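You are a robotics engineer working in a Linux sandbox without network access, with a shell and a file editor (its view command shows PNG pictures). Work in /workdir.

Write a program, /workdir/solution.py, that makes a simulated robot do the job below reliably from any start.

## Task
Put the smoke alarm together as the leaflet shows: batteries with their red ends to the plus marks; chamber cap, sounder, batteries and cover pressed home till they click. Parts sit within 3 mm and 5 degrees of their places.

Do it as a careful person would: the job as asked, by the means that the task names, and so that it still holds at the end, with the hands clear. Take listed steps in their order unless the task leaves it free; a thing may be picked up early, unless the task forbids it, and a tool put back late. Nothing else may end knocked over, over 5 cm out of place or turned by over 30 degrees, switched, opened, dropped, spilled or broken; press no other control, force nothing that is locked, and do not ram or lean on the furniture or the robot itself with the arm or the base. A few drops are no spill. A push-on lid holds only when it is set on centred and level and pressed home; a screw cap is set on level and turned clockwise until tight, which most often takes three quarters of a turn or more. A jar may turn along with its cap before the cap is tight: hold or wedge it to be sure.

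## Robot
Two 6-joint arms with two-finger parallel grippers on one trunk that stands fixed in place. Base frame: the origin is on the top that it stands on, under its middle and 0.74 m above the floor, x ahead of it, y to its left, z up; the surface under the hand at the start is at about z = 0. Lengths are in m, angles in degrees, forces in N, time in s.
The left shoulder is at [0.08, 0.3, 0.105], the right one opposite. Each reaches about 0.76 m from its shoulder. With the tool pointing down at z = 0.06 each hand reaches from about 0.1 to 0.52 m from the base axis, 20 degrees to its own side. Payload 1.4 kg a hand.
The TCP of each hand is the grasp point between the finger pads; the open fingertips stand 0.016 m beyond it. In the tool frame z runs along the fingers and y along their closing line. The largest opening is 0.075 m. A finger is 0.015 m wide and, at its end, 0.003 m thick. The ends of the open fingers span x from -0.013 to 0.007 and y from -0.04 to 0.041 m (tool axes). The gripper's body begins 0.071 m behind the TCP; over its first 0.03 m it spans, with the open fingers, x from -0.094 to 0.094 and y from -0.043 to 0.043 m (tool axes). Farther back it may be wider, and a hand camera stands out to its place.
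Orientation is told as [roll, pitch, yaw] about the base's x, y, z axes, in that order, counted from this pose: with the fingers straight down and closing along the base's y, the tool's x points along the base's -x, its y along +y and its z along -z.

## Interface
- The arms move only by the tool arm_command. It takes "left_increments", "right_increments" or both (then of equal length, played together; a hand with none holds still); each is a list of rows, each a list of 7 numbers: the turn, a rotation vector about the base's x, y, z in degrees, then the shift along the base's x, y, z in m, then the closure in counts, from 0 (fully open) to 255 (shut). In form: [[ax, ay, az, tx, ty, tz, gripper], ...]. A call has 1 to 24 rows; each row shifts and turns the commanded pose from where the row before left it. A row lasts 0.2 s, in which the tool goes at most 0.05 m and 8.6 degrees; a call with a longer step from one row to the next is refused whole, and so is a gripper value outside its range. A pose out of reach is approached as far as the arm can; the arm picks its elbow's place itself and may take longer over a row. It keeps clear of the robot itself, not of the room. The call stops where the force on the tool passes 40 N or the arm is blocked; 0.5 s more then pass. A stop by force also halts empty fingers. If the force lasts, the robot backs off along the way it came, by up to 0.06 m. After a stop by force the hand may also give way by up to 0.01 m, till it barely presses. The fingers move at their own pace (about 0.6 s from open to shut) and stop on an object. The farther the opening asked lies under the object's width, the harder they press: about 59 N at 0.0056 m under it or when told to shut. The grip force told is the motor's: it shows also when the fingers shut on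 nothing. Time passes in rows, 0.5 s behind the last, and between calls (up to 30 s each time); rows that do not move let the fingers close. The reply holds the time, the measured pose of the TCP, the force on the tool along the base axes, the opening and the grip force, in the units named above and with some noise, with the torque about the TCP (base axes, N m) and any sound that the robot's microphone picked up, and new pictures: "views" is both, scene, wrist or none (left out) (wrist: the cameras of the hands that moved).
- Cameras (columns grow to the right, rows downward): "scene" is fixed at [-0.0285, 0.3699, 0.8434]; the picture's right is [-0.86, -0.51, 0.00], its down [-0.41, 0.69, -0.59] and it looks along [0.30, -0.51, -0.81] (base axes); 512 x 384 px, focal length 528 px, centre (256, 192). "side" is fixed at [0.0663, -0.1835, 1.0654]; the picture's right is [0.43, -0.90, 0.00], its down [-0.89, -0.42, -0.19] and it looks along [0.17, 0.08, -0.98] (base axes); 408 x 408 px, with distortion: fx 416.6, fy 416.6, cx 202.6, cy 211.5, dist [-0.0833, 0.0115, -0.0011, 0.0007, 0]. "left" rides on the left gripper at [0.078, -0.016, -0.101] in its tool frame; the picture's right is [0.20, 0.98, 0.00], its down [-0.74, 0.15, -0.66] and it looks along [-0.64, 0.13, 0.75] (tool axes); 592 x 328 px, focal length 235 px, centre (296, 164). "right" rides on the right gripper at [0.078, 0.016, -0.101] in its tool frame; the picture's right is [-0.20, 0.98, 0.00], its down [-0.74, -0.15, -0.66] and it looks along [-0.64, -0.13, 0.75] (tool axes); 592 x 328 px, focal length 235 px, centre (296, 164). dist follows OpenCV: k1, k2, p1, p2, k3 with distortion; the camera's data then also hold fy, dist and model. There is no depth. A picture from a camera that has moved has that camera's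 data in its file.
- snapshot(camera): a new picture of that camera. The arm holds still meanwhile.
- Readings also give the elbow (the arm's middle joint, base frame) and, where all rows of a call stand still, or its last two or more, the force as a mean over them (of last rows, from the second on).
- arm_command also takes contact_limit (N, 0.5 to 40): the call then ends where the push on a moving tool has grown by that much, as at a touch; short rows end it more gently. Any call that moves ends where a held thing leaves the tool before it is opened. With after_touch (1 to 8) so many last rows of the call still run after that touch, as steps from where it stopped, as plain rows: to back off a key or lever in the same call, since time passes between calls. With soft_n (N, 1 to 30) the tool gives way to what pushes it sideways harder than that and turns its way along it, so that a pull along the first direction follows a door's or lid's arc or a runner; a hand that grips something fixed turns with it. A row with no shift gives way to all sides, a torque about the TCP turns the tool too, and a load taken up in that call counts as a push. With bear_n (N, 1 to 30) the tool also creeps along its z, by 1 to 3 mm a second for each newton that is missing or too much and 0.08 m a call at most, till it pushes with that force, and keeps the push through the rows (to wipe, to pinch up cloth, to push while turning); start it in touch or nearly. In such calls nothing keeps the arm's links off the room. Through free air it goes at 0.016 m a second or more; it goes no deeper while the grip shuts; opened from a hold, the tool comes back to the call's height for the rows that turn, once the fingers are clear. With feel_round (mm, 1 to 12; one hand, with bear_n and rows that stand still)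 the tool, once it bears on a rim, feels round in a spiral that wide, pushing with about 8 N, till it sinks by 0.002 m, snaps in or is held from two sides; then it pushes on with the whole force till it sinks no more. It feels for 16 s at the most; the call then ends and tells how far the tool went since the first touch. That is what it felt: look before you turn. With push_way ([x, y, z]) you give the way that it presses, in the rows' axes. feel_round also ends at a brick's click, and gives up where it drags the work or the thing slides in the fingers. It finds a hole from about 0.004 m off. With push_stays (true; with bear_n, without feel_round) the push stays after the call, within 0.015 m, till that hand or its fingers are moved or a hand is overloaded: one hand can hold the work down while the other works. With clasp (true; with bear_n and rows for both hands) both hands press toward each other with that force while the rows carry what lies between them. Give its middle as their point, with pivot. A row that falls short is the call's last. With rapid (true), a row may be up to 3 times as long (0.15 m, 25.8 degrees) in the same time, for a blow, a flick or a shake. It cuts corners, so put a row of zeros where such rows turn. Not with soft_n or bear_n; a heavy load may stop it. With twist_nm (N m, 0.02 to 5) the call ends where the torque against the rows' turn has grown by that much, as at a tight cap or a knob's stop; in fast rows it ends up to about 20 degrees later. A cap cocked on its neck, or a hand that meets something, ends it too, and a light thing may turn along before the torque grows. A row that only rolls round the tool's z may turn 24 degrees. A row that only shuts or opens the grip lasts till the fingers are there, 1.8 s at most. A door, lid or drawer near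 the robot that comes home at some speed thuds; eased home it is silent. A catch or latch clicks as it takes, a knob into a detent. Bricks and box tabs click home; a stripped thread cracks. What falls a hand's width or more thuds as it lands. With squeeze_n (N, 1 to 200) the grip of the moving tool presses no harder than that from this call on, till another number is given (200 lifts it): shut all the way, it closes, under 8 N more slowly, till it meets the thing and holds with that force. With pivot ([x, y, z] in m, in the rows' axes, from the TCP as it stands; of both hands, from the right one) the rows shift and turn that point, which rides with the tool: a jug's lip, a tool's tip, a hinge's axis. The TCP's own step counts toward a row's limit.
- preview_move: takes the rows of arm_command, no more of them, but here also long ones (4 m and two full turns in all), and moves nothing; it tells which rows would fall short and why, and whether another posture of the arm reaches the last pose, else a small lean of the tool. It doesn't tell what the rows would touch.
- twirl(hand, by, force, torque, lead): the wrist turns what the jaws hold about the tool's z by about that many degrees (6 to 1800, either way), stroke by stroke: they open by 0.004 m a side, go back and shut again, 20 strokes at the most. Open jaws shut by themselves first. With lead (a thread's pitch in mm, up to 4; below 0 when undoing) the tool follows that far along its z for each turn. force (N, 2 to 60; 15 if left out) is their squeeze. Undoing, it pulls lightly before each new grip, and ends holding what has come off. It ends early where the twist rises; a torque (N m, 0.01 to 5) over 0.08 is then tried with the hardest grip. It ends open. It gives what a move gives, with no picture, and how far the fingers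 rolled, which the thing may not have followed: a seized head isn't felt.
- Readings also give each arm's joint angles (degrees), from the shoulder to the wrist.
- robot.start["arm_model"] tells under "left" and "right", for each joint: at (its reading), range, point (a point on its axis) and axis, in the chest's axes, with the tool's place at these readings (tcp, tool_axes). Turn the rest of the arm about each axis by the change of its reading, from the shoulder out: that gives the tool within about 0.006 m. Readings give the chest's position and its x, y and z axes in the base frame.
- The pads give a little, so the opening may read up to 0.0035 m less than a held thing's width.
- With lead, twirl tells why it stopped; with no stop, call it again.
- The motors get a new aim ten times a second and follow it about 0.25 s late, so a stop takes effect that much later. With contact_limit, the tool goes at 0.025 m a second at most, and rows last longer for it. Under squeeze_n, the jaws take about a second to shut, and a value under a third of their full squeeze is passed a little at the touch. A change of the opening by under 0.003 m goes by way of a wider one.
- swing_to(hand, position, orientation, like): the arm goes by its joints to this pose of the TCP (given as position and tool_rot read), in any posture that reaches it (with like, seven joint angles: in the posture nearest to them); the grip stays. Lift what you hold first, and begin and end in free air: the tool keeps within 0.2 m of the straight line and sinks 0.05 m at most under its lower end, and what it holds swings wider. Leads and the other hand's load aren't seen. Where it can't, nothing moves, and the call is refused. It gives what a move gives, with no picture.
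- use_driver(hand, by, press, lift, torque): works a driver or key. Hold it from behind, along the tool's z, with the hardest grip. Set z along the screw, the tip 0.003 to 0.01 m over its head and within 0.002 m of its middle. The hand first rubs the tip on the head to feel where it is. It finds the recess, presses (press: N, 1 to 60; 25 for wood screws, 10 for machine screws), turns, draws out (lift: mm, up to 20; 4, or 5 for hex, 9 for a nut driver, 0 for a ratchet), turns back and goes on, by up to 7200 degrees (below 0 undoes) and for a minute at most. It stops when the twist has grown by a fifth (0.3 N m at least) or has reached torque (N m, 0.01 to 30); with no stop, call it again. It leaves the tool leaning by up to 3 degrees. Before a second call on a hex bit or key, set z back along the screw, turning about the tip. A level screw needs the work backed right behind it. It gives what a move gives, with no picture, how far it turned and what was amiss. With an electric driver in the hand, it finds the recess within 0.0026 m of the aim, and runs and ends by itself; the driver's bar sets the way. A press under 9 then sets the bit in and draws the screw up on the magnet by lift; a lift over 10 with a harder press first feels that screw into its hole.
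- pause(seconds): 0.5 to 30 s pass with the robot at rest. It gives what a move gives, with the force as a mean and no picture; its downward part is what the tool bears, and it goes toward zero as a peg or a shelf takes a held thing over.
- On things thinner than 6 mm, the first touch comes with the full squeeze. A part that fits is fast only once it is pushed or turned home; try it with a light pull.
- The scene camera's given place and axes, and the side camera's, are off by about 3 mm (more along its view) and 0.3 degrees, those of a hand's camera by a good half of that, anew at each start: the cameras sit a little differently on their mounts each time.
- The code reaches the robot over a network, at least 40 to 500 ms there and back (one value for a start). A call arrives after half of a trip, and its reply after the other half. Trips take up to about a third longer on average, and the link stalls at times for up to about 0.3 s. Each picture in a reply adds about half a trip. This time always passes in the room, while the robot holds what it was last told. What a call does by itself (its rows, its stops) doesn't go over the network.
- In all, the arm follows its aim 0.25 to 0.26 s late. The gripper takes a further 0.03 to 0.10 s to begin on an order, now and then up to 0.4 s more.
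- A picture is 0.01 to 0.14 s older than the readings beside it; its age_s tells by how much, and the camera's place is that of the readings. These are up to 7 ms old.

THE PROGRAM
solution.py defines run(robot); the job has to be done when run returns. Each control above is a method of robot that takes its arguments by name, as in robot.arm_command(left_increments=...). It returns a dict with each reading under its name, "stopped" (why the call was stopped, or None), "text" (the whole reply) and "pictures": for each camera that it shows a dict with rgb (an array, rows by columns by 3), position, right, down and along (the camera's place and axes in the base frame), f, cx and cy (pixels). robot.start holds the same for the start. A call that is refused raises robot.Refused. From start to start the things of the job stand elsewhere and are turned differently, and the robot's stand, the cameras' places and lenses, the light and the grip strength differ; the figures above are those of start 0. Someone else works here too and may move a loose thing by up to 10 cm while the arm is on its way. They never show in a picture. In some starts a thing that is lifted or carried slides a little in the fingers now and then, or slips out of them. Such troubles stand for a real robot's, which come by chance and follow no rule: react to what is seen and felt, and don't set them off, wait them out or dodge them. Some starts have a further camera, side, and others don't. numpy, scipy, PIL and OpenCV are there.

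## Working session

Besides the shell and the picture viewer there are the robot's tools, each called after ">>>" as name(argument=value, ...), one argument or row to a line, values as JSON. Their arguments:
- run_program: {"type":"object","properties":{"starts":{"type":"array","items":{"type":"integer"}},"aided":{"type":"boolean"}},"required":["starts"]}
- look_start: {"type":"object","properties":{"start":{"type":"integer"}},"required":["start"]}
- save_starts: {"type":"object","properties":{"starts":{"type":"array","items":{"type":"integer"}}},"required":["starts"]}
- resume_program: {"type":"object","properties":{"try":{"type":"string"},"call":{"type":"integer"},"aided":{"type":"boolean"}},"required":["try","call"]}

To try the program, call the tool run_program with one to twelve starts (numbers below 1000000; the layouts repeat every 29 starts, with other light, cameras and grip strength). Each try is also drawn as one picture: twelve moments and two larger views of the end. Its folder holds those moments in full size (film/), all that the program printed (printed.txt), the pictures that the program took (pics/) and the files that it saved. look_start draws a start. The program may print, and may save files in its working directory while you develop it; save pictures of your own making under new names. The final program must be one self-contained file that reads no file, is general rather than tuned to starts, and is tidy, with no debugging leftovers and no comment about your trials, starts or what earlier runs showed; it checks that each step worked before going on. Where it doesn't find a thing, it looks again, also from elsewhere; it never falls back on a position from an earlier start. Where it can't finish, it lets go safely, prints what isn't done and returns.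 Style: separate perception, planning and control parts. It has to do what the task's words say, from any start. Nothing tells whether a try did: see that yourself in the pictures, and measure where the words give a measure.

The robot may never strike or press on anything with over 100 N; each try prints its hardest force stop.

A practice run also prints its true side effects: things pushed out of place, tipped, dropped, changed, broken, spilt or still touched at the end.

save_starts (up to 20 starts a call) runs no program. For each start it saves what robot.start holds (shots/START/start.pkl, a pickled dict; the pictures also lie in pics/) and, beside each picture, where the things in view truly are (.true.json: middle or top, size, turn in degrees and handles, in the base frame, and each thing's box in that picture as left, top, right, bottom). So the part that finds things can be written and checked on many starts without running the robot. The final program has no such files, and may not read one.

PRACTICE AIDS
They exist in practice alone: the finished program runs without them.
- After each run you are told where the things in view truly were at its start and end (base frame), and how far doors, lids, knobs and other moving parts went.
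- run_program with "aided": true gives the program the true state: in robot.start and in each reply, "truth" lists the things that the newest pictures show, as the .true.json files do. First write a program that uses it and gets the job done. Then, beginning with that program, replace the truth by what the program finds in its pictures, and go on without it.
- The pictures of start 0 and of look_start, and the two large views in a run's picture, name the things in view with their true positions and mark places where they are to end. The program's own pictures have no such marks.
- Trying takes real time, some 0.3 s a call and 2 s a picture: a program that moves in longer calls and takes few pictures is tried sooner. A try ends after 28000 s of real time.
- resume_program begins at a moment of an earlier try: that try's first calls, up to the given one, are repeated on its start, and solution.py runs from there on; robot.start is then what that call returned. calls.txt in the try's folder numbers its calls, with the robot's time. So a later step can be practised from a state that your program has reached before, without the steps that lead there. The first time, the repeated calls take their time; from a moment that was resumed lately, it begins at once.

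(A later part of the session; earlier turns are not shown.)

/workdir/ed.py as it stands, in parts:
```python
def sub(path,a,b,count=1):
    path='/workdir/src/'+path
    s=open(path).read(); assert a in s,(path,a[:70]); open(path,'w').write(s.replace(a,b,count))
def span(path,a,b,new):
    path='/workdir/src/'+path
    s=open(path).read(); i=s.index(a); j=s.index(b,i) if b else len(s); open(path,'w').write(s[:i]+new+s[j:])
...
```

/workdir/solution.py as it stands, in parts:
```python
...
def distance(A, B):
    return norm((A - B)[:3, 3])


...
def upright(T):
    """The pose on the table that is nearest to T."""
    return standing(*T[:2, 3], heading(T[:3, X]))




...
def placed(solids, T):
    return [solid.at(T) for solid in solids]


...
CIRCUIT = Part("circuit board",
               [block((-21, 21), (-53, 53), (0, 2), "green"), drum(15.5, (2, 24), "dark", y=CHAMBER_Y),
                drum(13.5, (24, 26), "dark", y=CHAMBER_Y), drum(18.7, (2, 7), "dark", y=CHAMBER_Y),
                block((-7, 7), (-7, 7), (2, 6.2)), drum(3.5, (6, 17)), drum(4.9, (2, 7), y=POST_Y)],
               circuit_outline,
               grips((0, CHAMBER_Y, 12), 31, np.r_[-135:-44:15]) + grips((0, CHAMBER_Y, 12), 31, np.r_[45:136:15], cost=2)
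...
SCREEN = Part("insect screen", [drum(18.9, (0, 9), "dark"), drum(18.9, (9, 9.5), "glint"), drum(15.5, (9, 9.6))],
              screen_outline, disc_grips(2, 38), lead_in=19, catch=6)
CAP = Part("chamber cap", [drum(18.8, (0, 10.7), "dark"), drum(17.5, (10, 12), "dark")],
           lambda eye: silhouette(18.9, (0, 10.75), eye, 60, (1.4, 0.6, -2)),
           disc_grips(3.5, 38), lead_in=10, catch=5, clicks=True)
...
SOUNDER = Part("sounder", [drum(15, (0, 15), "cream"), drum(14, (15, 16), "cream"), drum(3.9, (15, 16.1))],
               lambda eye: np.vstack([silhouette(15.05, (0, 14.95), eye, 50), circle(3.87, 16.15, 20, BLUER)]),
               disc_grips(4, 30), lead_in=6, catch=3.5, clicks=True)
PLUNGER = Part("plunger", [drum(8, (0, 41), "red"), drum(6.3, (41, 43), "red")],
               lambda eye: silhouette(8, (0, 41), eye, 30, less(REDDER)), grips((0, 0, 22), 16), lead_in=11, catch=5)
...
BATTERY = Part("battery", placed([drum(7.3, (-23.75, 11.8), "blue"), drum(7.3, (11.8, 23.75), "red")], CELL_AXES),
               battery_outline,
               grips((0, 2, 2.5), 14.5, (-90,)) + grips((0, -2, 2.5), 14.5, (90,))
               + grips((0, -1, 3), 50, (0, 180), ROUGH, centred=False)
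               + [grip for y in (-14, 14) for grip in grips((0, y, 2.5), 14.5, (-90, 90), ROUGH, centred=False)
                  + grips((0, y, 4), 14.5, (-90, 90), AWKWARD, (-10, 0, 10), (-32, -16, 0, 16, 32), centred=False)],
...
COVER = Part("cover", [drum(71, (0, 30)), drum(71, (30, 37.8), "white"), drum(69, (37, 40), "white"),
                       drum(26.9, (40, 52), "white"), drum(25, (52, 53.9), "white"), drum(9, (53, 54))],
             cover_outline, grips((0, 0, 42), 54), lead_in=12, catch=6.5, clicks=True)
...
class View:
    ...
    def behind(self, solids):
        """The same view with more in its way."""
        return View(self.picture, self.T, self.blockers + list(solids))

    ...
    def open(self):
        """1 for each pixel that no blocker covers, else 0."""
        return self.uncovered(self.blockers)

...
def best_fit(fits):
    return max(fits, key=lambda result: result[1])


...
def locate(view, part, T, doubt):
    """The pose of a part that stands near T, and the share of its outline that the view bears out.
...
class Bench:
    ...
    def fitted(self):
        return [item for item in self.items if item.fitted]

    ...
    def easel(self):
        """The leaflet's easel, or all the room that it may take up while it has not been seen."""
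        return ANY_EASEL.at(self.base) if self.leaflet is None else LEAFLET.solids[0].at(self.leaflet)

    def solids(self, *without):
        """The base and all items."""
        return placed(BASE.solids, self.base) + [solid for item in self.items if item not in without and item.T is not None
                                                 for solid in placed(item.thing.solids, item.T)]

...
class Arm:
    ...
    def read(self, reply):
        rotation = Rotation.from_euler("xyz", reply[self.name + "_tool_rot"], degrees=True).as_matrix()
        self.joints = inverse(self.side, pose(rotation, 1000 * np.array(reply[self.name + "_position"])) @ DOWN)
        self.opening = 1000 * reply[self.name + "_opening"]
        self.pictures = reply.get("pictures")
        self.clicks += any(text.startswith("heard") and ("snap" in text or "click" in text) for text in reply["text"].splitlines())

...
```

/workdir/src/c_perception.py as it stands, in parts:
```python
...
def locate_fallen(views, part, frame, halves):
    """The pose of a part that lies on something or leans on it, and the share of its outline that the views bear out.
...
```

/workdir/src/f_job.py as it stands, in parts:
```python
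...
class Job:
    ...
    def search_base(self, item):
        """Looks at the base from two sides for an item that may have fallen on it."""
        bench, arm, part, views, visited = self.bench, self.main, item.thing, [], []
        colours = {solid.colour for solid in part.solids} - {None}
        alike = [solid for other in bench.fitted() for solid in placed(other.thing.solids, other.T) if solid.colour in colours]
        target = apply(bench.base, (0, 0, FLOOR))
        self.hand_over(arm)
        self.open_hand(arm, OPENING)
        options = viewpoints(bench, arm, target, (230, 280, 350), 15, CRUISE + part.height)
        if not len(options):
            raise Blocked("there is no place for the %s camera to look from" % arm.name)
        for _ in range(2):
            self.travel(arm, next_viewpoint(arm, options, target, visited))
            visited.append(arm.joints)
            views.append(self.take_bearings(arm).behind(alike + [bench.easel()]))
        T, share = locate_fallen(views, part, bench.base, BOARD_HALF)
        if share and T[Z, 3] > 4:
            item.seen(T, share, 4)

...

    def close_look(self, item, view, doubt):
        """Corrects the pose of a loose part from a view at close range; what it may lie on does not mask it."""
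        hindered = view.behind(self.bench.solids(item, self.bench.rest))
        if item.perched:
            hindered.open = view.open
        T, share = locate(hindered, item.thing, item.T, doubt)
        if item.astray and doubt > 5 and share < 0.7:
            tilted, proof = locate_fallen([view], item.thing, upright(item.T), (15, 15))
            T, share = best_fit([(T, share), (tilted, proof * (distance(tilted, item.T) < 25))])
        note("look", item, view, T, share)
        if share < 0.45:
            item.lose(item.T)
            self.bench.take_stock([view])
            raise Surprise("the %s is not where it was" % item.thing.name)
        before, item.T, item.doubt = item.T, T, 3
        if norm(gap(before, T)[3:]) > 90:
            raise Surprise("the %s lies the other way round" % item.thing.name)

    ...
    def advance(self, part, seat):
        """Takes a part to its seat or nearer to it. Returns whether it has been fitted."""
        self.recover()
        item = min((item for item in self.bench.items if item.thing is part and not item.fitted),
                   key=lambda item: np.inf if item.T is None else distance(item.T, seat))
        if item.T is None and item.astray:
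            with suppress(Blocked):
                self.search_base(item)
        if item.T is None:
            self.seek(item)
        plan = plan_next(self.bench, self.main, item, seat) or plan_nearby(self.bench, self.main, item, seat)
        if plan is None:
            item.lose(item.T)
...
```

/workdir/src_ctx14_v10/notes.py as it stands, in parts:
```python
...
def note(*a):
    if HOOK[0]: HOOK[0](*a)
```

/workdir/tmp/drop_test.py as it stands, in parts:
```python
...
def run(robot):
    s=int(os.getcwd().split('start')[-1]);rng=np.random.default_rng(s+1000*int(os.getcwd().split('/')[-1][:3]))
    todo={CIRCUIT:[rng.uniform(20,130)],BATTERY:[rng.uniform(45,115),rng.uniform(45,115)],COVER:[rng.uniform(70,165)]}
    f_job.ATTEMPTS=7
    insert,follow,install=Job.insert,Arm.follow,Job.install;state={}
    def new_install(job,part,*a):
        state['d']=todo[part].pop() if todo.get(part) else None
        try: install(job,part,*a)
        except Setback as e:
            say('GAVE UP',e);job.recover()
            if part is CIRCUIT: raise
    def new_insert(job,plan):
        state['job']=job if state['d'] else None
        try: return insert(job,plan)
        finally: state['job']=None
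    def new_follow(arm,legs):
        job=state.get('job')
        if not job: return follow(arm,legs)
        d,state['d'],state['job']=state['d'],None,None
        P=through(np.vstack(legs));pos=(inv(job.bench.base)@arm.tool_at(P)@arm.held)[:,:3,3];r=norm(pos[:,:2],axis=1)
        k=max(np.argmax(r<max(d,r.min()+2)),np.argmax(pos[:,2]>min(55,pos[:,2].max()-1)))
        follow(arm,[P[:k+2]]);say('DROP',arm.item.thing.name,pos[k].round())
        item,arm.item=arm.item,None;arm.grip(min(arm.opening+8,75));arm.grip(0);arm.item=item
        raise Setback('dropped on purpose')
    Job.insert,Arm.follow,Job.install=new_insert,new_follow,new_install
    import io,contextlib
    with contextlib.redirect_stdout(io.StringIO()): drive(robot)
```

>>> run_program(
  starts=[22,534,1,3,5,8,17,26],
  aided=true,
)

```text
start 22: the program ran to its end; ended at 769 s after 471 calls; force stops 0; side effects: none; picture: runs/089_start22/film.png
truly, at the start (base frame, m): circuit board middle [0.372, 0.02, 0.013], turned -47.0 degrees; insect screen middle [0.123, -0.125, 0.005], turned -135.0 degrees; red test plunger middle [0.468, -0.251, 0.022], turned 135.0 degrees; chamber cap middle [0.435, -0.095, 0.006], turned 68.0 degrees; sounder middle [0.363, 0.171, 0.008], turned 173.0 degrees; blue battery middle [0.213, -0.026, 0.007], turned -165.0 degrees; blue battery middle [0.19, -0.418, 0.007], turned -105.0 degrees; alarm cover middle [0.348, -0.537, 0.027], turned 20.0 degrees; battery rest middle [0.265, -0.375, 0.006], turned -90.0 degrees; leaflet middle [0.621, -0.069, 0.133], turned -89.0 degrees
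truly, at the end (base frame, m): circuit board middle [0.32, -0.19, 0.043], turned -91.0 degrees; insect screen middle [0.32, -0.222, 0.042], turned -152.0 degrees; red test plunger middle [0.32, -0.19, 0.058], turned 164.0 degrees; chamber cap middle [0.32, -0.222, 0.053], turned 52.0 degrees; sounder middle [0.321, -0.158, 0.04], turned -68.0 degrees; blue battery middle [0.276, -0.19, 0.037], turned -90.0 degrees; blue battery middle [0.364, -0.19, 0.037], turned -91.0 degrees; alarm cover middle [0.32, -0.19, 0.049], turned -120.0 degrees; battery rest middle [0.263, -0.375, 0.006], turned -91.0 degrees

start 534: the program ran to its end; ended at 944 s after 607 calls; force stops 0; side effects: none; picture: runs/089_start534/film.png
truly, at the start (base frame, m): circuit board middle [0.189, 0.034, 0.013], turned -156.0 degrees; insect screen middle [0.046, -0.175, 0.005], turned -90.0 degrees; red test plunger middle [0.101, -0.063, 0.022], turned 109.0 degrees; chamber cap middle [0.329, 0.036, 0.006], turned -162.0 degrees; sounder middle [0.082, 0.09, 0.008], turned 163.0 degrees; blue battery middle [0.242, -0.445, 0.007], turned 151.0 degrees; blue battery middle [0.304, -0.337, 0.007], turned -52.0 degrees; alarm cover middle [0.296, -0.591, 0.027], turned 160.0 degrees; leaflet middle [0.519, -0.107, 0.133], turned -88.0 degrees; battery rest middle [0.165, -0.375, 0.006], turned -90.0 degrees
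truly, at the end (base frame, m): circuit board middle [0.219, -0.19, 0.043], turned -91.0 degrees; insect screen middle [0.219, -0.222, 0.042], turned -107.0 degrees; red test plunger middle [0.219, -0.19, 0.058], turned 109.0 degrees; chamber cap middle [0.219, -0.222, 0.053], turned 169.0 degrees; sounder middle [0.22, -0.158, 0.04], turned 44.0 degrees; blue battery middle [0.238, -0.194, 0.039], turned -76.0 degrees; blue battery middle [0.414, -0.218, 0.007], turned 85.0 degrees; alarm cover middle [0.22, -0.19, 0.049], turned -18.0 degrees; battery rest middle [0.165, -0.375, 0.006], turned -90.0 degrees; leaflet middle [0.52, -0.107, 0.133], turned -88.0 degrees

start 1: the program ran to its end; ended at 1339 s after 729 calls; force stops 0; side effects: al cell0 on the floor; picture: runs/089_start1/film.png
truly, at the start (base frame, m): circuit board middle [0.107, 0.13, 0.013], turned -162.0 degrees; insect screen middle [0.387, 0.087, 0.005], turned 6.0 degrees; red test plunger middle [0.335, 0.31, 0.022], turned -160.0 degrees; chamber cap middle [0.291, 0.112, 0.006], turned -147.0 degrees; sounder middle [0.081, -0.018, 0.008], turned 119.0 degrees; blue battery middle [0.438, -0.081, 0.007], turned -172.0 degrees; blue battery middle [0.135, -0.186, 0.007], turned 51.0 degrees; alarm cover middle [0.494, -0.33, 0.027], turned -163.0 degrees; battery rest middle [0.265, -0.275, 0.006], turned -90.0 degrees; leaflet middle [0.617, -0.011, 0.133], turned -90.0 degrees
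truly, at the end (base frame, m): circuit board middle [0.32, -0.09, 0.043], turned -89.0 degrees; red test plunger middle [0.32, -0.09, 0.058], turned 155.0 degrees; sounder middle [0.32, -0.058, 0.04], turned -166.0 degrees; alarm cover middle [0.32, -0.09, 0.049], turned 29.0 degrees; battery rest middle [0.265, -0.275, 0.006], turned -90.0 degrees

start 3: the program ran to its end; ended at 1130 s after 690 calls; force stops 0; side effects: al cell0 on the floor; picture: runs/089_start3/film.png
truly, at the start (base frame, m): circuit board middle [0.294, 0.001, 0.013], turned -66.0 degrees; insect screen middle [0.184, -0.26, 0.005], turned -83.0 degrees; red test plunger middle [0.177, 0.164, 0.022], turned -141.0 degrees; chamber cap middle [0.44, 0.053, 0.006], turned -121.0 degrees; sounder middle [0.452, -0.339, 0.008], turned 1.0 degrees; blue battery middle [0.428, -0.398, 0.007], turned 68.0 degrees; blue battery middle [0.332, -0.425, 0.011], turned 127.0 degrees; alarm cover middle [0.427, -0.658, 0.027], turned -21.0 degrees; battery rest middle [0.317, -0.478, 0.006], turned -78.0 degrees; leaflet middle [0.603, -0.144, 0.133], turned -87.0 degrees
truly, at the end (base frame, m): circuit board middle [0.319, -0.241, 0.043], turned -90.0 degrees; insect screen middle [0.319, -0.272, 0.042], turned -116.0 degrees; red test plunger middle [0.32, -0.241, 0.058], turned 180.0 degrees; chamber cap middle [0.319, -0.273, 0.053], turned 104.0 degrees; sounder middle [0.319, -0.209, 0.04], turned -28.0 degrees; blue battery middle [0.364, -0.24, 0.037], turned -91.0 degrees; alarm cover middle [0.32, -0.24, 0.049], turned 18.0 degrees; battery rest middle [0.316, -0.479, 0.006], turned -77.0 degrees

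start 5: the program ran to its end; ended at 1330 s after 922 calls; force stops 0; side effects: none; picture: runs/089_start5/film.png
truly, at the start (base frame, m): circuit board middle [0.247, 0.485, 0.013], turned -113.0 degrees; insect screen middle [0.407, 0.461, 0.005], turned 108.0 degrees; red test plunger middle [0.222, 0.394, 0.022], turned 165.0 degrees; chamber cap middle [0.174, 0.601, 0.006], turned 155.0 degrees; sounder middle [0.34, 0.431, 0.008], turned 67.0 degrees; blue battery middle [0.447, 0.04, 0.007], turned 33.0 degrees; blue battery middle [0.144, 0.204, 0.007], turned 95.0 degrees; alarm cover middle [0.277, -0.177, 0.027], turned -153.0 degrees; battery rest middle [0.265, 0.025, 0.006], turned -90.0 degrees
truly, at the end (base frame, m): circuit board middle [0.32, 0.211, 0.043], turned -90.0 degrees; insect screen middle [0.32, 0.179, 0.042], turned 31.0 degrees; red test plunger middle [0.32, 0.211, 0.058], turned 45.0 degrees; chamber cap middle [0.32, 0.179, 0.053], turned 48.0 degrees; sounder middle [0.32, 0.243, 0.04], turned 65.0 degrees; blue battery middle [0.276, 0.21, 0.037], turned -90.0 degrees; blue battery middle [0.235, -0.109, 0.007], turned 28.0 degrees; alarm cover middle [0.32, 0.21, 0.049], turned 98.0 degrees; battery rest middle [0.267, -0.008, 0.006], turned -84.0 degrees; white pizza box lid flap middle [0.21, -0.682, 0.002], turned to 0.0 degrees (shut 90.0, open 0.0); leaflet middle [0.592, 0.326, 0.133], turned -96.0 degrees
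truly, parts that move: white pizza box lid flap turns from 90 (shut) to 0 (open) degrees: 0 at the start, 0 to 0 on the way, 0 at the end

start 8: the program ran to its end; ended at 815 s after 529 calls; force stops 0; side effects: none; picture: runs/089_start8/film.png
truly, at the start (base frame, m): circuit board middle [0.391, 0.221, 0.013], turned -151.0 degrees; insect screen middle [0.433, 0.075, 0.005], turned 120.0 degrees; red test plunger middle [0.22, 0.217, 0.022], turned -91.0 degrees; chamber cap middle [0.326, 0.11, 0.006], turned -139.0 degrees; sounder middle [0.113, -0.036, 0.008], turned 3.0 degrees; blue battery middle [0.444, -0.308, 0.007], turned -124.0 degrees; blue battery middle [0.108, -0.128, 0.007], turned 154.0 degrees; alarm cover middle [0.313, -0.44, 0.027], turned -23.0 degrees; battery rest middle [0.265, -0.275, 0.006], turned -90.0 degrees; leaflet middle [0.6, -0.031, 0.133], turned -95.0 degrees
truly, at the end (base frame, m): circuit board middle [0.32, -0.089, 0.043], turned -90.0 degrees; insect screen middle [0.32, -0.121, 0.042], turned 151.0 degrees; red test plunger middle [0.32, -0.089, 0.058], turned -138.0 degrees; chamber cap middle [0.32, -0.121, 0.053], turned -64.0 degrees; sounder middle [0.32, -0.057, 0.04], turned -30.0 degrees; blue battery middle [0.276, -0.09, 0.037], turned -90.0 degrees; blue battery middle [0.364, -0.09, 0.037], turned -91.0 degrees; alarm cover middle [0.32, -0.09, 0.049], turned 137.0 degrees; battery rest middle [0.265, -0.275, 0.006], turned -90.0 degrees

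start 17: the program ran to its end; ended at 1101 s after 607 calls; force stops 0; side effects: none; picture: runs/089_start17/film.png
truly, at the start (base frame, m): circuit board middle [0.239, 0.163, 0.013], turned 124.0 degrees; insect screen middle [0.444, -0.072, 0.005], turned 49.0 degrees; red test plunger middle [0.392, -0.004, 0.022], turned -136.0 degrees; chamber cap middle [0.379, 0.238, 0.006], turned -56.0 degrees; sounder middle [0.308, -0.013, 0.008], turned -71.0 degrees; blue battery middle [0.133, -0.308, 0.007], turned 94.0 degrees; blue battery middle [0.162, -0.134, 0.007], turned 124.0 degrees; alarm cover middle [0.531, -0.474, 0.027], turned -123.0 degrees; battery rest middle [0.265, -0.375, 0.006], turned -90.0 degrees; leaflet middle [0.604, -0.141, 0.133], turned -86.0 degrees
truly, at the end (base frame, m): circuit board middle [0.32, -0.19, 0.043], turned -89.0 degrees; red test plunger middle [0.321, -0.19, 0.058], turned -94.0 degrees; chamber cap middle [0.321, -0.222, 0.053], turned 178.0 degrees; sounder middle [0.32, -0.158, 0.04], turned -102.0 degrees; blue battery middle [0.364, -0.19, 0.037], turned -91.0 degrees; blue battery middle [0.276, -0.19, 0.037], turned -91.0 degrees; alarm cover middle [0.32, -0.19, 0.049], turned 150.0 degrees; battery rest middle [0.263, -0.375, 0.006], turned -90.0 degrees

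start 26: the program ran to its end; ended at 715 s after 464 calls; force stops 0; side effects: none; picture: runs/089_start26/film.png
truly, at the start (base frame, m): circuit board middle [0.189, 0.417, 0.013], turned 86.0 degrees; insect screen middle [0.317, 0.401, 0.005], turned 105.0 degrees; red test plunger middle [0.409, 0.572, 0.022], turned -89.0 degrees; chamber cap middle [0.192, 0.587, 0.006], turned -168.0 degrees; sounder middle [0.251, 0.463, 0.008], turned -40.0 degrees; blue battery middle [0.371, -0.231, 0.007], turned -173.0 degrees; blue battery middle [0.068, 0.084, 0.007], turned -36.0 degrees; alarm cover middle [0.427, -0.065, 0.027], turned -4.0 degrees; battery rest middle [0.265, 0.025, 0.006], turned -90.0 degrees; white pizza box lid flap middle [0.21, -0.682, 0.002], turned to 0.0 degrees (shut 90.0, open 0.0)
truly, at the end (base frame, m): circuit board middle [0.32, 0.21, 0.043], turned -90.0 degrees; red test plunger middle [0.32, 0.21, 0.058], turned 90.0 degrees; chamber cap middle [0.319, 0.178, 0.053], turned 86.0 degrees; blue battery middle [0.364, 0.21, 0.037], turned -90.0 degrees; blue battery middle [0.276, 0.21, 0.037], turned -90.0 degrees; alarm cover middle [0.32, 0.21, 0.049], turned 70.0 degrees; white pizza box lid flap middle [0.21, -0.682, 0.002], turned to 0.0 degrees (shut 90.0, open 0.0)
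truly, parts that move: white pizza box lid flap turns from 90 (shut) to 0 (open) degrees: 0 at the start, 0 to 0 on the way, 0 at the end
```

```bash
cd /workdir && cp tmp/built_v10.py solution.py; for d in runs/089_*; do echo $d; grep -E "fallen|Setback|GAVE|DONE|Error" $d/dev.txt | grep -v "on purpose" | sed -E 's/ span .*//; s/ +/ /g' | cut -c1-150; done
```

```text
runs/089_start1
47 fallen circuit board [-3.5 27.7 43.9] yaw -70 tilt 2 share 0.82 rating 0.80 true [-3.4 27.8 43. ] yaw -71.0 tilt 1
357 fallen battery [104. -11.2 19.6] yaw 8 tilt 28 share 0.91 rating 0.90 true [105.3 -12.1 17. ] yaw 8.0 tilt 59
416 fallen battery [39.6 -1.8 45.3] yaw -95 tilt 7 share 0.56 rating 0.04 true [44.3 -0.6 37. ] yaw -90.0 tilt 6
457 Setback: the battery cannot be found 
466 fallen battery [ 48.8 -14.9 32.8] yaw -102 tilt 7 share 0.47 rating 0.10 true [44.3 -0.6 37. ] yaw -90.0 tilt 6
505 Setback: the battery cannot be found 
513 fallen battery [39.1 -2. 45.9] yaw -96 tilt 6 share 0.58 rating 0.04 true [44.3 -0.6 37. ] yaw -90.0 tilt 6
553 Setback: the battery cannot be found 
562 fallen battery [52.7 11.9 31.6] yaw -100 tilt 21 share 0.71 rating 0.17 true [44.3 -0.6 37. ] yaw -90.0 tilt 6
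602 Setback: the battery cannot be found 
610 fallen battery [ 44.9 -16.9 36.7] yaw -96 tilt 10 share 0.56 rating 0.13 true [44.3 -0.6 37. ] yaw -90.0 tilt 6
650 Setback: the battery cannot be found 
GAVE UP the battery could not be fitted
681 fallen cover [ 47.7 -79.3 56. ] yaw -86 tilt 24 share 0.56 rating 0.87 true [ 48.7 -78.6 55. ] yaw -27.0 tilt 25
686 fallen cover [ 57.2 -68.9 56.9] yaw -70 tilt 24 share 0.95 rating 0.72 true [ 57.8 -68.7 55. ] yaw -36.0 tilt 26
686 Setback: the cover is not where it was 
693 fallen cover [ 21.3 -81.1 57.1] yaw -89 tilt 17 share 0.82 rating 0.89 true [ 21.7 -79.4 56. ] yaw -59.0 tilt 17
DONE
runs/089_start17
88 fallen circuit board [-17.1 144.3 23.3] yaw -29 tilt 13 share 0.76 rating 0.85 true [-16.1 143.7 23. ] yaw -28.0 tilt 14
383 fallen battery [105.9 17.9 39.4] yaw 8 tilt 9 share 0.55 rating 0.40 true [44.5 -0.4 37. ] yaw -91.0 tilt 23
441 fallen battery [-33. -3.6 38.1] yaw -179 tilt 14 share 0.77 rating 0.89 true [-33.5 -3.2 37. ] yaw -179.0 tilt 167
449 Setback: the battery lies the other way round 
455 fallen battery [-36.4 -5.5 41.6] yaw -178 tilt 9 share 0.85 rating 0.81 true [-33.5 -3.2 37. ] yaw -179.0 tilt 167
455 Setback: the battery lies the other way round 
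460 Setback: there is no room for the hand at the battery 
566 fallen cover [ 75.3 -135.5 39.3] yaw -89 tilt 8 share 0.90 rating 0.85 true [ 76.2 -135.5 37. ] yaw 31.0 tilt 8
DONE
runs/089_start22
21 Setback: the circuit board lies otherwise than thought 
49 fallen circuit board [97.1 77.7 29.5] yaw -67 tilt 14 share 0.70 rating 0.80 true [96.2 76.4 29. ] yaw -70.0 tilt 13
286 fallen battery [-24.1 101. 26.6] yaw -64 tilt 2 share 0.81 rating 0.85 true [-24.8 100.4 25. ] yaw -65.0 tilt 27
315 fallen battery [-26.4 28.9 36.3] yaw -84 tilt 5 share 0.82 rating 0.81 true [-27.8 27.4 36. ] yaw -85.0 tilt 14
423 fallen cover [ 29. -190.6 32.6] yaw -89 tilt 20 share 0.32 rating 0.63 true [ 27.2 -204.6 30. ] yaw 121.0 tilt 3
DONE
runs/089_start26
43 fallen circuit board [-14. 45.4 44.9] yaw -79 tilt 1 share 0.83 rating 0.82 true [-15. 46.2 44. ] yaw -79.0 tilt 1
330 fallen battery [ 28.5 -91.1 27.6] yaw -97 tilt 2 share 0.83 rating 0.89 true [ 28.3 -90.7 25. ] yaw -101.0 tilt 171
356 fallen battery [ 42.1 -133.3 44.2] yaw -3 tilt 23 share 0.67 rating 0.63 true [ 105.5 -177.6 7. ] yaw 71.0 tilt 171
360 fallen battery [ 83.1 -173.8 42.4] yaw 91 tilt 25 share 0.75 rating 0.74 true [ 105.5 -177.6 7. ] yaw 71.0 tilt 171
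360 Setback: the battery is not where it was 
427 fallen cover [ 101.1 -140.8 39.4] yaw -90 tilt 8 share 0.86 rating 0.88 true [ 100.4 -139.6 37. ] yaw -20.0 tilt 8
DONE
runs/089_start3
43 fallen circuit board [11.6 13.7 48.2] yaw -92 tilt 5 share 0.83 rating 0.82 true [11.5 13. 47. ] yaw -92.0 tilt 5
190 Setback: there is no free way for the right arm 
313 fallen battery [ 72. -100.9 27.2] yaw -127 tilt 7 share 0.95 rating 0.91 true [ 71. -103.8 25. ] yaw -136.0 tilt 63
340 fallen battery [-25.8 -7.4 32.4] yaw -172 tilt 27 share 0.55 rating 0.24 true [43.5 -0.9 37. ] yaw -91.0 tilt 19
381 Setback: the battery cannot be found 
389 fallen battery [-99.2 -15.4 28.8] yaw 69 tilt 21 share 0.61 rating 0.12 true [43.5 -0.9 37. ] yaw -91.0 tilt 19
429 Setback: the battery cannot be found 
437 fallen battery [55.7 -6.9 29.5] yaw -117 tilt 21 share 0.76 rating 0.24 true [43.5 -0.9 37. ] yaw -91.0 tilt 19
478 Setback: the battery cannot be found 
486 fallen battery [-25.4 -7.6 31.5] yaw -170 tilt 27 share 0.57 rating 0.24 true [43.5 -0.9 37. ] yaw -91.0 tilt 19
526 Setback: the battery cannot be found 
535 fallen battery [-25.9 -7.6 33.3] yaw -172 tilt 28 share 0.55 rating 0.22 true [43.5 -0.9 37. ] yaw -91.0 tilt 19
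576 Setback: the battery cannot be found 
584 fallen battery [-103.4 -93.7 18.2] yaw 59 tilt 3 share 0.62 rating 0.16 true [43.5 -0.9 37. ] yaw -91.0 tilt 19
623 Setback: the battery cannot be found 
GAVE UP the battery could not be fitted
654 fallen cover [ 94.9 -58.6 50.5] yaw -89 tilt 17 share 0.94 rating 0.88 true [ 93.8 -59.7 48. ] yaw -41.0 tilt 19
DONE
runs/089_start5
21 Setback: the circuit board lies otherwise than thought 
47 fallen circuit board [-14. 155.5 23. ] yaw -103 tilt 9 share 0.84 rating 0.84 true [-15.4 155. 23. ] yaw -103.0 tilt 10
219 Setback: the battery lies otherwise than thought 
352 Setback: the battery does not go in 
455 Setback: the battery does not go in 
561 Setback: the battery does not go in 
678 Setback: the battery does not go in 
GAVE UP the battery could not be fitted
728 fallen battery [52.2 -2.5 41.2] yaw -49 tilt 1 share 0.78 rating 0.90 true [54.1 -2.7 38. ] yaw -50.0 tilt 8
738 Setback: the hand missed the battery 
878 fallen cover [-54.2 -77.6 57.8] yaw -91 tilt 25 share 0.65 rating 0.82 true [-57.6 -77.1 55. ] yaw 130.0 tilt 25
DONE
runs/089_start534
43 fallen circuit board [ 8.8 123.5 30.3] yaw -106 tilt 5 share 0.81 rating 0.62 true [ 11.5 122.1 30. ] yaw -108.0 tilt 6
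327 fallen battery [20. -1.3 46.5] yaw -51 tilt 4 share 0.51 rating 0.58 true [18.6 -5. 39. ] yaw -76.0 tilt 171
379 Setback: the battery cannot be found 
388 fallen battery [18.8 7. 24.7] yaw -169 tilt 25 share 0.51 rating 0.47 true [18.6 -5. 39. ] yaw -76.0 tilt 171
428 Setback: the battery cannot be found 
437 fallen battery [17.4 -2.3 48.9] yaw -43 tilt 17 share 0.56 rating 0.59 true [18.6 -5. 39. ] yaw -76.0 tilt 171
478 Setback: the battery cannot be found 
487 fallen battery [20. -1.3 46.7] yaw -51 tilt 4 share 0.64 rating 0.52 true [18.6 -5. 39. ] yaw -76.0 tilt 171
491 fallen battery [45.1 0.3 43.8] yaw -89 tilt 1 share 0.79 rating 0.83 true [44.7 -1.4 37. ] yaw -89.0 tilt 10
491 Setback: there is no room for the hand at the battery 
496 Setback: there is no room for the hand at the battery 
507 Setback: the hand missed the battery 
GAVE UP the battery could not be fitted
562 fallen cover [ 138.2 -122. 40.3] yaw -89 tilt 7 share 0.60 rating 0.77 true [ 139.9 -126.8 36. ] yaw -123.0 tilt 8
DONE
runs/089_start8
81 fallen circuit board [-2.4 24.5 47.3] yaw -72 tilt 11 share 0.79 rating 0.82 true [-0.9 25.2 47. ] yaw -73.0 tilt 12
345 fallen battery [ 73.3 -44.5 26.1] yaw -97 tilt 1 share 0.87 rating 0.83 true [ 73.8 -46.1 25. ] yaw -98.0 tilt 1
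395 fallen battery [-84.8 -49.6 26.7] yaw -86 tilt 14 share 0.95 rating 0.40 true [-84.2 -54.4 25. ] yaw -91.0 tilt 10
399 Setback: there is no room for the hand at the battery 
495 fallen cover [ 63.3 -117. 41.6] yaw -89 tilt 13 share 0.74 rating 0.88 true [ 62.5 -116.1 43. ] yaw 46.0 tilt 13
DONE
```

```bash
cd /workdir && grep -E "DROP|PLAN|fallen|Setback|TRUE" runs/089_start5/dev.txt | sed -n '/battery/,$p' | sed -E 's/ +/ /g' | cut -c1-150 | head -24; echo; grep -E "DROP|PLAN|fallen|Setback| look battery" runs/089_start17/dev.txt | sed -n '/^441/,$p' | sed -E 's/ +/ /g' | cut -c1-170 | head -24
```

```text
215 t=320 cpu=30 PLAN left battery final from [ 119. -171. -0.] to [44. 1. 30.] merit 17.0 open 38 tips [ 0. -2. 2.5] cost 0.0
219 Setback: the battery lies otherwise than thought 
220 t=327 cpu=30 PLAN left battery final from [ 125. -176. -0.] to [44. 1. 30.] merit 14.2 open 38 tips [0. 2. 2.5] cost 3.0
DROP battery [48. -4. 66.]
240 Setback: dropped on purpose 
242 t=360 cpu=33 PLAN left battery RELAY from [-178. -4. -0.] to [-175. -175. -0.] merit 23.2 open 74 tips [ 0. -1. 3.] cost 2.0
267 t=399 cpu=34 PLAN left battery final from [-175. -175. -0.] to [44. 1. 30.] merit 17.6 open 38 tips [0. 2. 2.5] cost 0.0
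352 Setback: the battery does not go in 
366 t=528 cpu=41 PLAN left battery final from [-174. -177. -0.] to [44. 1. 30.] merit 16.7 open 38 tips [ 0. -2. 2.5] cost 0.0
455 Setback: the battery does not go in 
470 t=674 cpu=49 PLAN left battery final from [-171. -176. -0.] to [44. 1. 30.] merit 9.3 open 38 tips [0. 2. 2.5] cost 3.0
561 Setback: the battery does not go in 
576 t=814 cpu=55 PLAN left battery final from [-173. -175. -0.] to [44. 1. 30.] merit 7.8 open 38 tips [ 0. -2. 2.5] cost 3.0
678 Setback: the battery does not go in 
696 t=976 cpu=64 PLAN left battery final from [-169. -176. -0.] to [-44. 1. 30.] merit 17.3 open 38 tips [0. 2. 2.5] cost 0.0
DROP battery [-65. -27. 62.]
719 Setback: dropped on purpose 
728 fallen battery [52.2 -2.5 41.2] yaw -49 tilt 1 share 0.78 rating 0.90 true [54.1 -2.7 38. ] yaw -50.0 tilt 8 span [29. 47.] cpu 70
728 t=1024 cpu=71 PLAN left battery RELAY from [52. -2. 34.] to [ 35. 175. 0.] merit 17.8 open 74 tips [ 0. -1. 3.] cost 2.0
738 Setback: the hand missed the battery 
740 t=1053 cpu=77 PLAN left battery RELAY from [51. -2. 32.] to [ 35. 175. 0.] merit 14.7 open 46 tips [ 0. -14. 4.] cost 7.2
767 t=1094 cpu=79 PLAN left battery final from [ 35. 175. 0.] to [-44. 1. 30.] merit 15.9 open 38 tips [ 0. -2. 2.5] cost 0.0
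TRUE board[-1. 0. 43.] y-90 t0 z[30. 56.]; screen[ -1. -32. 42.] y32 t0 z[37. 47.]; plunger[-1. 0. 58.] y45 t0 z[36. 79.]; cap[ -1. -32. 53.] y48 t0 z
827 t=1187 cpu=86 PLAN right cover RELAY from [ -31. -402. -0.] to [-105. -350. -0.] merit 21.9 open 75 tips [ 0. 0. 42.] cost 0.0

441 fallen battery [-33. -3.6 38.1] yaw -179 tilt 14 share 0.77 rating 0.89 true [-33.5 -3.2 37. ] yaw -179.0 tilt 167 span [25. 49.] cpu 70
441 t=789 cpu=75 PLAN right battery RELAY from [-31. -4. 31.] to [-140. 175. 0.] merit 6.1 open 32 tips [ 0. 14. 4.] cost 8.2
445 look battery [-0.68 -0.75 4.33 0. -0.06 0.05] 0.93 
447 look battery [ 0.95 -1.11 0.24 0. 0.02 -0.13] 0.91 
449 look battery [ 10.25 -1.12 1.47 -43.31 -0.61 174.25] 0.87 
449 Setback: the battery lies the other way round 
450 t=816 cpu=80 PLAN right battery RELAY from [-21. -7. 37.] to [ 35. -175. -0.] merit 9.1 open 32 tips [ 0. 14. 4.] cost 7.2
455 fallen battery [-36.4 -5.5 41.6] yaw -178 tilt 9 share 0.85 rating 0.81 true [-33.5 -3.2 37. ] yaw -179.0 tilt 167 span [25. 49.] cpu 82
455 look battery [ -14.48 1.11 -2.74 35.6 0.8 -175.04] 0.85 
455 Setback: the battery lies the other way round 
456 t=831 cpu=86 PLAN right battery RELAY from [-35. -5. 34.] to [-140. 175. 0.] merit 10.1 open 46 tips [ 0. -14. 4.] cost 8.2
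460 look battery [ 1.2 3.89 -4.38 0. -0.03 0.56] 0.91 
460 Setback: there is no room for the hand at the battery 
461 t=846 cpu=91 PLAN right battery RELAY from [-34. -2. 30.] to [-140. 175. 0.] merit 3.5 open 30 tips [ 0. 14. 4.] cost 13.0
465 look battery [-2.3 -2.58 3.75 0.01 -0.48 -1.41] 0.97 
467 look battery [ 0.81 -0.31 -1.75 0.02 -0.9 0.43] 0.85 
470 look battery [ 0.07 -1.64 -0.11 0.02 -0.04 -0.57] 0.78 
491 t=902 cpu=93 PLAN right battery final from [-140. 175. 0.] to [-44. 1. 30.] merit 14.4 open 38 tips [0. 2. 2.5] cost 0.0
496 look battery [-0.28 0.86 2.02 0.07 0.06 -0.77] 0.94 
498 look battery [-0.31 -0.78 -0.13 0.13 0.13 0.07] 0.94 
500 look battery [-0.13 -0.48 0.18 0.12 0.12 -0.06] 0.93 
531 look battery [-0.13 -0.01 1.2 -0.25 -0.01 -0.75] 0.86 true [-43.5 -0.2 37. ] yaw -91.0 tilt 167 span [28. 46.]
532 t=969 cpu=97 PLAN right cover final from [ 214. -295. -0.] to [-0. 0. 22.] merit 18.7 open 75 tips [ 0. 0. 42.] cost 0.0
DROP cover [ 24. -125. 97.]
```

```bash
cd /workdir && python3 - <<'E'
from ed import *
sub(F,"key=lambda item: np.inf if item.T is None else distance(item.T, seat))","key=lambda item: (not item.astray, np.inf if item.T is None else distance(item.T, seat)))")
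sub(F,'''        colours = {solid.colour for solid in part.solids} - {None}
        alike = [solid for other in bench.fitted() for solid in placed(other.thing.solids, other.T) if solid.colour in colours]
''','')
sub(F,"behind(alike + [bench.easel()])","behind(bench.lookalikes(part))")
sub(D,'''    def solids(self, *without):''','''    def lookalikes(self, part):
        """The fixed solids that a part could be mistaken for."""
        colours = {solid.colour for solid in part.solids} - {None}
        return [self.easel()] + [solid for item in self.fitted() for solid in placed(item.thing.solids, item.T)
                                 if solid.colour in colours]

    def solids(self, *without):''')
span(F,'    def close_look','        note("look", item','''    def close_look(self, item, view, doubt):
        """Corrects the pose of a loose part from a view at close range; what it may lie on does not mask it."""
        hindered = view.behind(self.bench.solids(item, self.bench.rest))
        unmistakable = view.behind(self.bench.lookalikes(item.thing))
        if item.perched:
            hindered.open = unmistakable.open
        T, share = locate(hindered, item.thing, item.T, doubt)
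        if item.astray and doubt > 5 and share < 0.7:
            tilted, proof = locate_fallen([unmistakable], item.thing, upright(item.T), (15, 15))
            T, share = best_fit([(T, share), (tilted, proof * (distance(tilted, item.T) < 25))])
''')
E
sed -n '/def close_look/,/def check_hold/p' src/f_job.py
python3 - <<'E'
s=open('/workdir/tmp/drop_test.py').read()
s=s.replace("todo={CIRCUIT:[rng.uniform(20,130)],BATTERY:[rng.uniform(45,115),rng.uniform(45,115)],COVER:[rng.uniform(70,165)]}","todo={CIRCUIT:[rng.uniform(100,200)],[SCREEN,CAP,SOUNDER,PLUNGER][s%4]:[rng.uniform(60,150)],BATTERY:[None,rng.uniform(45,75)],COVER:[rng.uniform(20,200)]}")
s=s.replace("            if part is CIRCUIT: raise","            raise").replace("ATTEMPTS=7","ATTEMPTS=6")
open('/workdir/tmp/drop_test2.py','w').write(s)
E
cp tmp/drop_test2.py solution.py
```

```text
    def close_look(self, item, view, doubt):
        """Corrects the pose of a loose part from a view at close range; what it may lie on does not mask it."""
        hindered = view.behind(self.bench.solids(item, self.bench.rest))
        unmistakable = view.behind(self.bench.lookalikes(item.thing))
        if item.perched:
            hindered.open = unmistakable.open
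        T, share = locate(hindered, item.thing, item.T, doubt)
        if item.astray and doubt > 5 and share < 0.7:
            tilted, proof = locate_fallen([unmistakable], item.thing, upright(item.T), (15, 15))
            T, share = best_fit([(T, share), (tilted, proof * (distance(tilted, item.T) < 25))])
        note("look", item, view, T, share)
        if share < 0.45:
            item.lose(item.T)
            self.bench.take_stock([view])
            raise Surprise("the %s is not where it was" % item.thing.name)
        before, item.T, item.doubt = item.T, T, 3
        if norm(gap(before, T)[3:]) > 90:
            raise Surprise("the %s lies the other way round" % item.thing.name)

    def check_hold(self, arm, view):
```

>>> run_program(
  starts=[5,0,2,7,12,13,18,19],
  aided=true,
)

```text
start 5: the program ran to its end; ended at 779 s after 496 calls; force stops 0; side effects: none; picture: runs/090_start5/film.png
truly, at the start (base frame, m): circuit board middle [0.247, 0.485, 0.013], turned -113.0 degrees; insect screen middle [0.407, 0.461, 0.005], turned 108.0 degrees; red test plunger middle [0.222, 0.394, 0.022], turned 165.0 degrees; chamber cap middle [0.174, 0.601, 0.006], turned 155.0 degrees; sounder middle [0.34, 0.431, 0.008], turned 67.0 degrees; blue battery middle [0.447, 0.04, 0.007], turned 33.0 degrees; blue battery middle [0.144, 0.204, 0.007], turned 95.0 degrees; alarm cover middle [0.277, -0.177, 0.027], turned -153.0 degrees; battery rest middle [0.265, 0.025, 0.006], turned -90.0 degrees
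truly, at the end (base frame, m): circuit board middle [0.32, 0.209, 0.043], turned -90.0 degrees; insect screen middle [0.321, 0.176, 0.042], turned 27.0 degrees; red test plunger middle [0.32, 0.209, 0.058], turned 45.0 degrees; chamber cap middle [0.32, 0.177, 0.053], turned 61.0 degrees; sounder middle [0.32, 0.241, 0.04], turned 37.0 degrees; blue battery middle [0.364, 0.21, 0.037], turned -90.0 degrees; blue battery middle [0.276, 0.21, 0.037], turned -89.0 degrees; alarm cover middle [0.32, 0.21, 0.049], turned 70.0 degrees; battery rest middle [0.265, 0.013, 0.006], turned -80.0 degrees; white pizza box lid flap middle [0.21, -0.682, 0.002], turned to 0.0 degrees (shut 90.0, open 0.0); leaflet middle [0.592, 0.326, 0.133], turned -96.0 degrees
truly, parts that move: white pizza box lid flap turns from 90 (shut) to 0 (open) degrees: 0 at the start, 0 to 0 on the way, 0 at the end

start 0: the program ran to its end; ended at 524 s after 331 calls; force stops 0; side effects: none; picture: runs/090_start0/film.png
truly, at the start (base frame, m): circuit board middle [0.252, -0.23, 0.013], turned 44.0 degrees; insect screen middle [0.095, -0.014, 0.005], turned 168.0 degrees; red test plunger middle [0.225, 0.164, 0.022], turned -65.0 degrees; chamber cap middle [0.202, 0.113, 0.006], turned 44.0 degrees; sounder middle [0.397, 0.027, 0.008], turned -58.0 degrees; blue battery middle [0.286, -0.334, 0.007], turned 104.0 degrees; blue battery middle [0.531, -0.083, 0.007], turned 51.0 degrees; alarm cover middle [0.594, -0.237, 0.027], turned 132.0 degrees; battery rest middle [0.382, -0.219, 0.006], turned -45.0 degrees; leaflet middle [0.529, 0.136, 0.133], turned -46.0 degrees
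truly, at the end (base frame, m): circuit board middle [0.289, -0.049, 0.043], turned -45.0 degrees; insect screen middle [0.221, -0.026, 0.031], turned -156.0 degrees; red test plunger middle [0.225, 0.164, 0.022], turned -65.0 degrees; chamber cap middle [0.202, 0.113, 0.006], turned 44.0 degrees; sounder middle [0.397, 0.027, 0.008], turned -58.0 degrees; blue battery middle [0.286, -0.334, 0.007], turned 104.0 degrees; blue battery middle [0.531, -0.083, 0.007], turned 51.0 degrees; alarm cover middle [0.594, -0.237, 0.027], turned 132.0 degrees; battery rest middle [0.382, -0.219, 0.006], turned -45.0 degrees; leaflet middle [0.529, 0.136, 0.133], turned -46.0 degrees

start 2: the program ran to its end; ended at 798 s after 551 calls; force stops 0; side effects: none; picture: runs/090_start2/film.png
truly, at the start (base frame, m): circuit board middle [0.188, 0.152, 0.013], turned -26.0 degrees; insect screen middle [0.375, 0.058, 0.005], turned -43.0 degrees; red test plunger middle [0.276, 0.25, 0.022], turned -104.0 degrees; chamber cap middle [0.374, 0.156, 0.006], turned 153.0 degrees; sounder middle [0.121, 0.054, 0.008], turned -96.0 degrees; blue battery middle [0.35, -0.262, 0.007], turned 56.0 degrees; blue battery middle [0.126, -0.054, 0.007], turned 177.0 degrees; alarm cover middle [0.362, -0.42, 0.027], turned 162.0 degrees; battery rest middle [0.265, -0.275, 0.006], turned -90.0 degrees; leaflet middle [0.56, -0.079, 0.133], turned -92.0 degrees
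truly, at the end (base frame, m): circuit board middle [0.319, -0.089, 0.043], turned -90.0 degrees; insect screen middle [0.319, -0.121, 0.042], turned -103.0 degrees; red test plunger middle [0.319, -0.089, 0.058], turned -150.0 degrees; chamber cap middle [0.32, -0.121, 0.053], turned -176.0 degrees; sounder middle [0.319, -0.057, 0.04], turned -152.0 degrees; blue battery middle [0.364, -0.09, 0.037], turned -90.0 degrees; blue battery middle [0.276, -0.09, 0.037], turned -91.0 degrees; alarm cover middle [0.32, -0.09, 0.049], turned 35.0 degrees; battery rest middle [0.265, -0.275, 0.006], turned -90.0 degrees; leaflet middle [0.56, -0.079, 0.133], turned -92.0 degrees

start 7: the program ran to its end; ended at 747 s after 493 calls; force stops 0; side effects: none; picture: runs/090_start7/film.png
truly, at the start (base frame, m): circuit board middle [0.379, 0.615, 0.013], turned -34.0 degrees; insect screen middle [0.345, 0.469, 0.005], turned 16.0 degrees; red test plunger middle [0.208, 0.338, 0.022], turned 128.0 degrees; chamber cap middle [0.57, 0.414, 0.006], turned -90.0 degrees; sounder middle [0.313, 0.402, 0.008], turned -141.0 degrees; blue battery middle [0.098, -0.005, 0.007], turned -140.0 degrees; blue battery middle [0.135, 0.174, 0.007], turned 112.0 degrees; alarm cover middle [0.438, -0.205, 0.027], turned 128.0 degrees; battery rest middle [0.265, 0.025, 0.006], turned -90.0 degrees; white pizza box lid flap middle [0.21, -0.682, 0.002], turned to 0.0 degrees (shut 90.0, open 0.0)
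truly, at the end (base frame, m): circuit board middle [0.319, 0.209, 0.043], turned -90.0 degrees; insect screen middle [0.32, 0.178, 0.042], turned -61.0 degrees; red test plunger middle [0.32, 0.209, 0.058], turned 142.0 degrees; chamber cap middle [0.319, 0.177, 0.053], turned 89.0 degrees; sounder middle [0.319, 0.241, 0.04], turned -128.0 degrees; blue battery middle [0.276, 0.21, 0.037], turned -90.0 degrees; blue battery middle [0.364, 0.21, 0.037], turned -90.0 degrees; alarm cover middle [0.32, 0.21, 0.049], turned 84.0 degrees; battery rest middle [0.261, 0.017, 0.006], turned -94.0 degrees; white pizza box lid flap middle [0.21, -0.682, 0.002], turned to 0.0 degrees (shut 90.0, open 0.0)
truly, parts that move: white pizza box lid flap turns from 90 (shut) to 0 (open) degrees: 0 at the start, 0 to 0 on the way, 0 at the end

start 12: the program ran to its end; ended at 693 s after 446 calls; force stops 0; side effects: none; picture: runs/090_start12/film.png
truly, at the start (base frame, m): circuit board middle [0.189, 0.034, 0.013], turned -156.0 degrees; insect screen middle [0.046, -0.175, 0.005], turned -90.0 degrees; red test plunger middle [0.101, -0.063, 0.022], turned 109.0 degrees; chamber cap middle [0.329, 0.036, 0.006], turned -162.0 degrees; sounder middle [0.082, 0.09, 0.008], turned 163.0 degrees; blue battery middle [0.242, -0.445, 0.007], turned 151.0 degrees; blue battery middle [0.304, -0.337, 0.007], turned -52.0 degrees; alarm cover middle [0.296, -0.591, 0.027], turned 160.0 degrees; leaflet middle [0.519, -0.107, 0.133], turned -88.0 degrees; battery rest middle [0.165, -0.375, 0.006], turned -90.0 degrees
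truly, at the end (base frame, m): circuit board middle [0.22, -0.191, 0.043], turned -90.0 degrees; insect screen middle [0.219, -0.222, 0.042], turned 118.0 degrees; red test plunger middle [0.22, -0.19, 0.058], turned 109.0 degrees; chamber cap middle [0.22, -0.223, 0.053], turned 168.0 degrees; sounder middle [0.22, -0.159, 0.04], turned -167.0 degrees; blue battery middle [0.176, -0.19, 0.037], turned -90.0 degrees; blue battery middle [0.264, -0.19, 0.037], turned -90.0 degrees; alarm cover middle [0.22, -0.19, 0.049], turned -23.0 degrees; battery rest middle [0.165, -0.375, 0.006], turned -90.0 degrees; leaflet middle [0.52, -0.107, 0.133], turned -88.0 degrees

start 13: the program ran to its end; ended at 914 s after 603 calls; force stops 0; side effects: none; picture: runs/090_start13/film.png
truly, at the start (base frame, m): circuit board middle [0.229, 0.128, 0.013], turned 81.0 degrees; insect screen middle [0.411, -0.258, 0.005], turned 33.0 degrees; red test plunger middle [0.166, 0.007, 0.022], turned 20.0 degrees; chamber cap middle [0.185, 0.286, 0.006], turned 107.0 degrees; sounder middle [0.306, 0.047, 0.008], turned 103.0 degrees; blue battery middle [0.293, -0.387, 0.007], turned -78.0 degrees; blue battery middle [0.076, -0.126, 0.007], turned 3.0 degrees; alarm cover middle [0.122, -0.503, 0.027], turned 50.0 degrees; battery rest middle [0.215, -0.325, 0.006], turned -90.0 degrees; leaflet middle [0.562, -0.055, 0.133], turned -89.0 degrees
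truly, at the end (base frame, m): circuit board middle [0.271, -0.141, 0.043], turned -90.0 degrees; insect screen middle [0.271, -0.172, 0.042], turned 17.0 degrees; red test plunger middle [0.271, -0.141, 0.058], turned 20.0 degrees; chamber cap middle [0.271, -0.173, 0.053], turned -30.0 degrees; sounder middle [0.271, -0.109, 0.04], turned 89.0 degrees; blue battery middle [0.293, -0.387, 0.007], turned -78.0 degrees; blue battery middle [0.049, -0.011, 0.007], turned -79.0 degrees; alarm cover middle [0.122, -0.503, 0.027], turned 50.0 degrees; battery rest middle [0.215, -0.325, 0.006], turned -90.0 degrees

start 18: the program ran to its end; ended at 911 s after 529 calls; force stops 0; side effects: none; picture: runs/090_start18/film.png
truly, at the start (base frame, m): circuit board middle [0.241, 0.243, 0.013], turned 26.0 degrees; insect screen middle [0.162, -0.148, 0.005], turned 81.0 degrees; red test plunger middle [0.334, 0.175, 0.022], turned 151.0 degrees; chamber cap middle [0.4, 0.097, 0.006], turned 179.0 degrees; sounder middle [0.09, -0.008, 0.008], turned 122.0 degrees; blue battery middle [0.166, -0.035, 0.007], turned -118.0 degrees; blue battery middle [0.135, -0.229, 0.007], turned -145.0 degrees; alarm cover middle [0.271, -0.44, 0.027], turned 14.0 degrees; battery rest middle [0.265, -0.275, 0.006], turned -90.0 degrees; leaflet middle [0.624, -0.071, 0.133], turned -88.0 degrees
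truly, at the end (base frame, m): circuit board middle [0.321, -0.09, 0.043], turned -90.0 degrees; insect screen middle [0.32, -0.123, 0.042], turned 81.0 degrees; red test plunger middle [0.321, -0.09, 0.058], turned 87.0 degrees; chamber cap middle [0.321, -0.122, 0.053], turned 164.0 degrees; sounder middle [0.321, -0.058, 0.04], turned 156.0 degrees; blue battery middle [0.364, -0.09, 0.037], turned -90.0 degrees; alarm cover middle [0.32, -0.09, 0.049], turned -46.0 degrees; battery rest middle [0.265, -0.275, 0.006], turned -90.0 degrees

start 19: the program ran to its end; ended at 692 s after 425 calls; force stops 0; side effects: none; picture: runs/090_start19/film.png
truly, at the start (base frame, m): circuit board middle [0.146, 0.194, 0.013], turned -146.0 degrees; insect screen middle [0.45, -0.123, 0.005], turned 99.0 degrees; red test plunger middle [0.178, -0.179, 0.022], turned 37.0 degrees; chamber cap middle [0.45, -0.004, 0.006], turned 114.0 degrees; sounder middle [0.287, 0.046, 0.008], turned -14.0 degrees; blue battery middle [0.45, -0.194, 0.007], turned -27.0 degrees; blue battery middle [0.331, -0.407, 0.007], turned -179.0 degrees; alarm cover middle [0.198, -0.528, 0.027], turned 115.0 degrees; battery rest middle [0.265, -0.325, 0.006], turned -90.0 degrees; leaflet middle [0.595, -0.207, 0.133], turned -88.0 degrees
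truly, at the end (base frame, m): circuit board middle [0.321, -0.14, 0.043], turned -90.0 degrees; insect screen middle [0.32, -0.172, 0.042], turned 24.0 degrees; red test plunger middle [0.13, -0.228, 0.008], turned 122.0 degrees; chamber cap middle [0.321, -0.172, 0.053], turned -8.0 degrees; sounder middle [0.321, -0.108, 0.04], turned -29.0 degrees; blue battery middle [0.45, -0.194, 0.007], turned -27.0 degrees; blue battery middle [0.331, -0.407, 0.007], turned -179.0 degrees; alarm cover middle [0.198, -0.528, 0.027], turned 115.0 degrees; battery rest middle [0.265, -0.325, 0.006], turned -90.0 degrees; leaflet middle [0.595, -0.207, 0.133], turned -88.0 degrees
```

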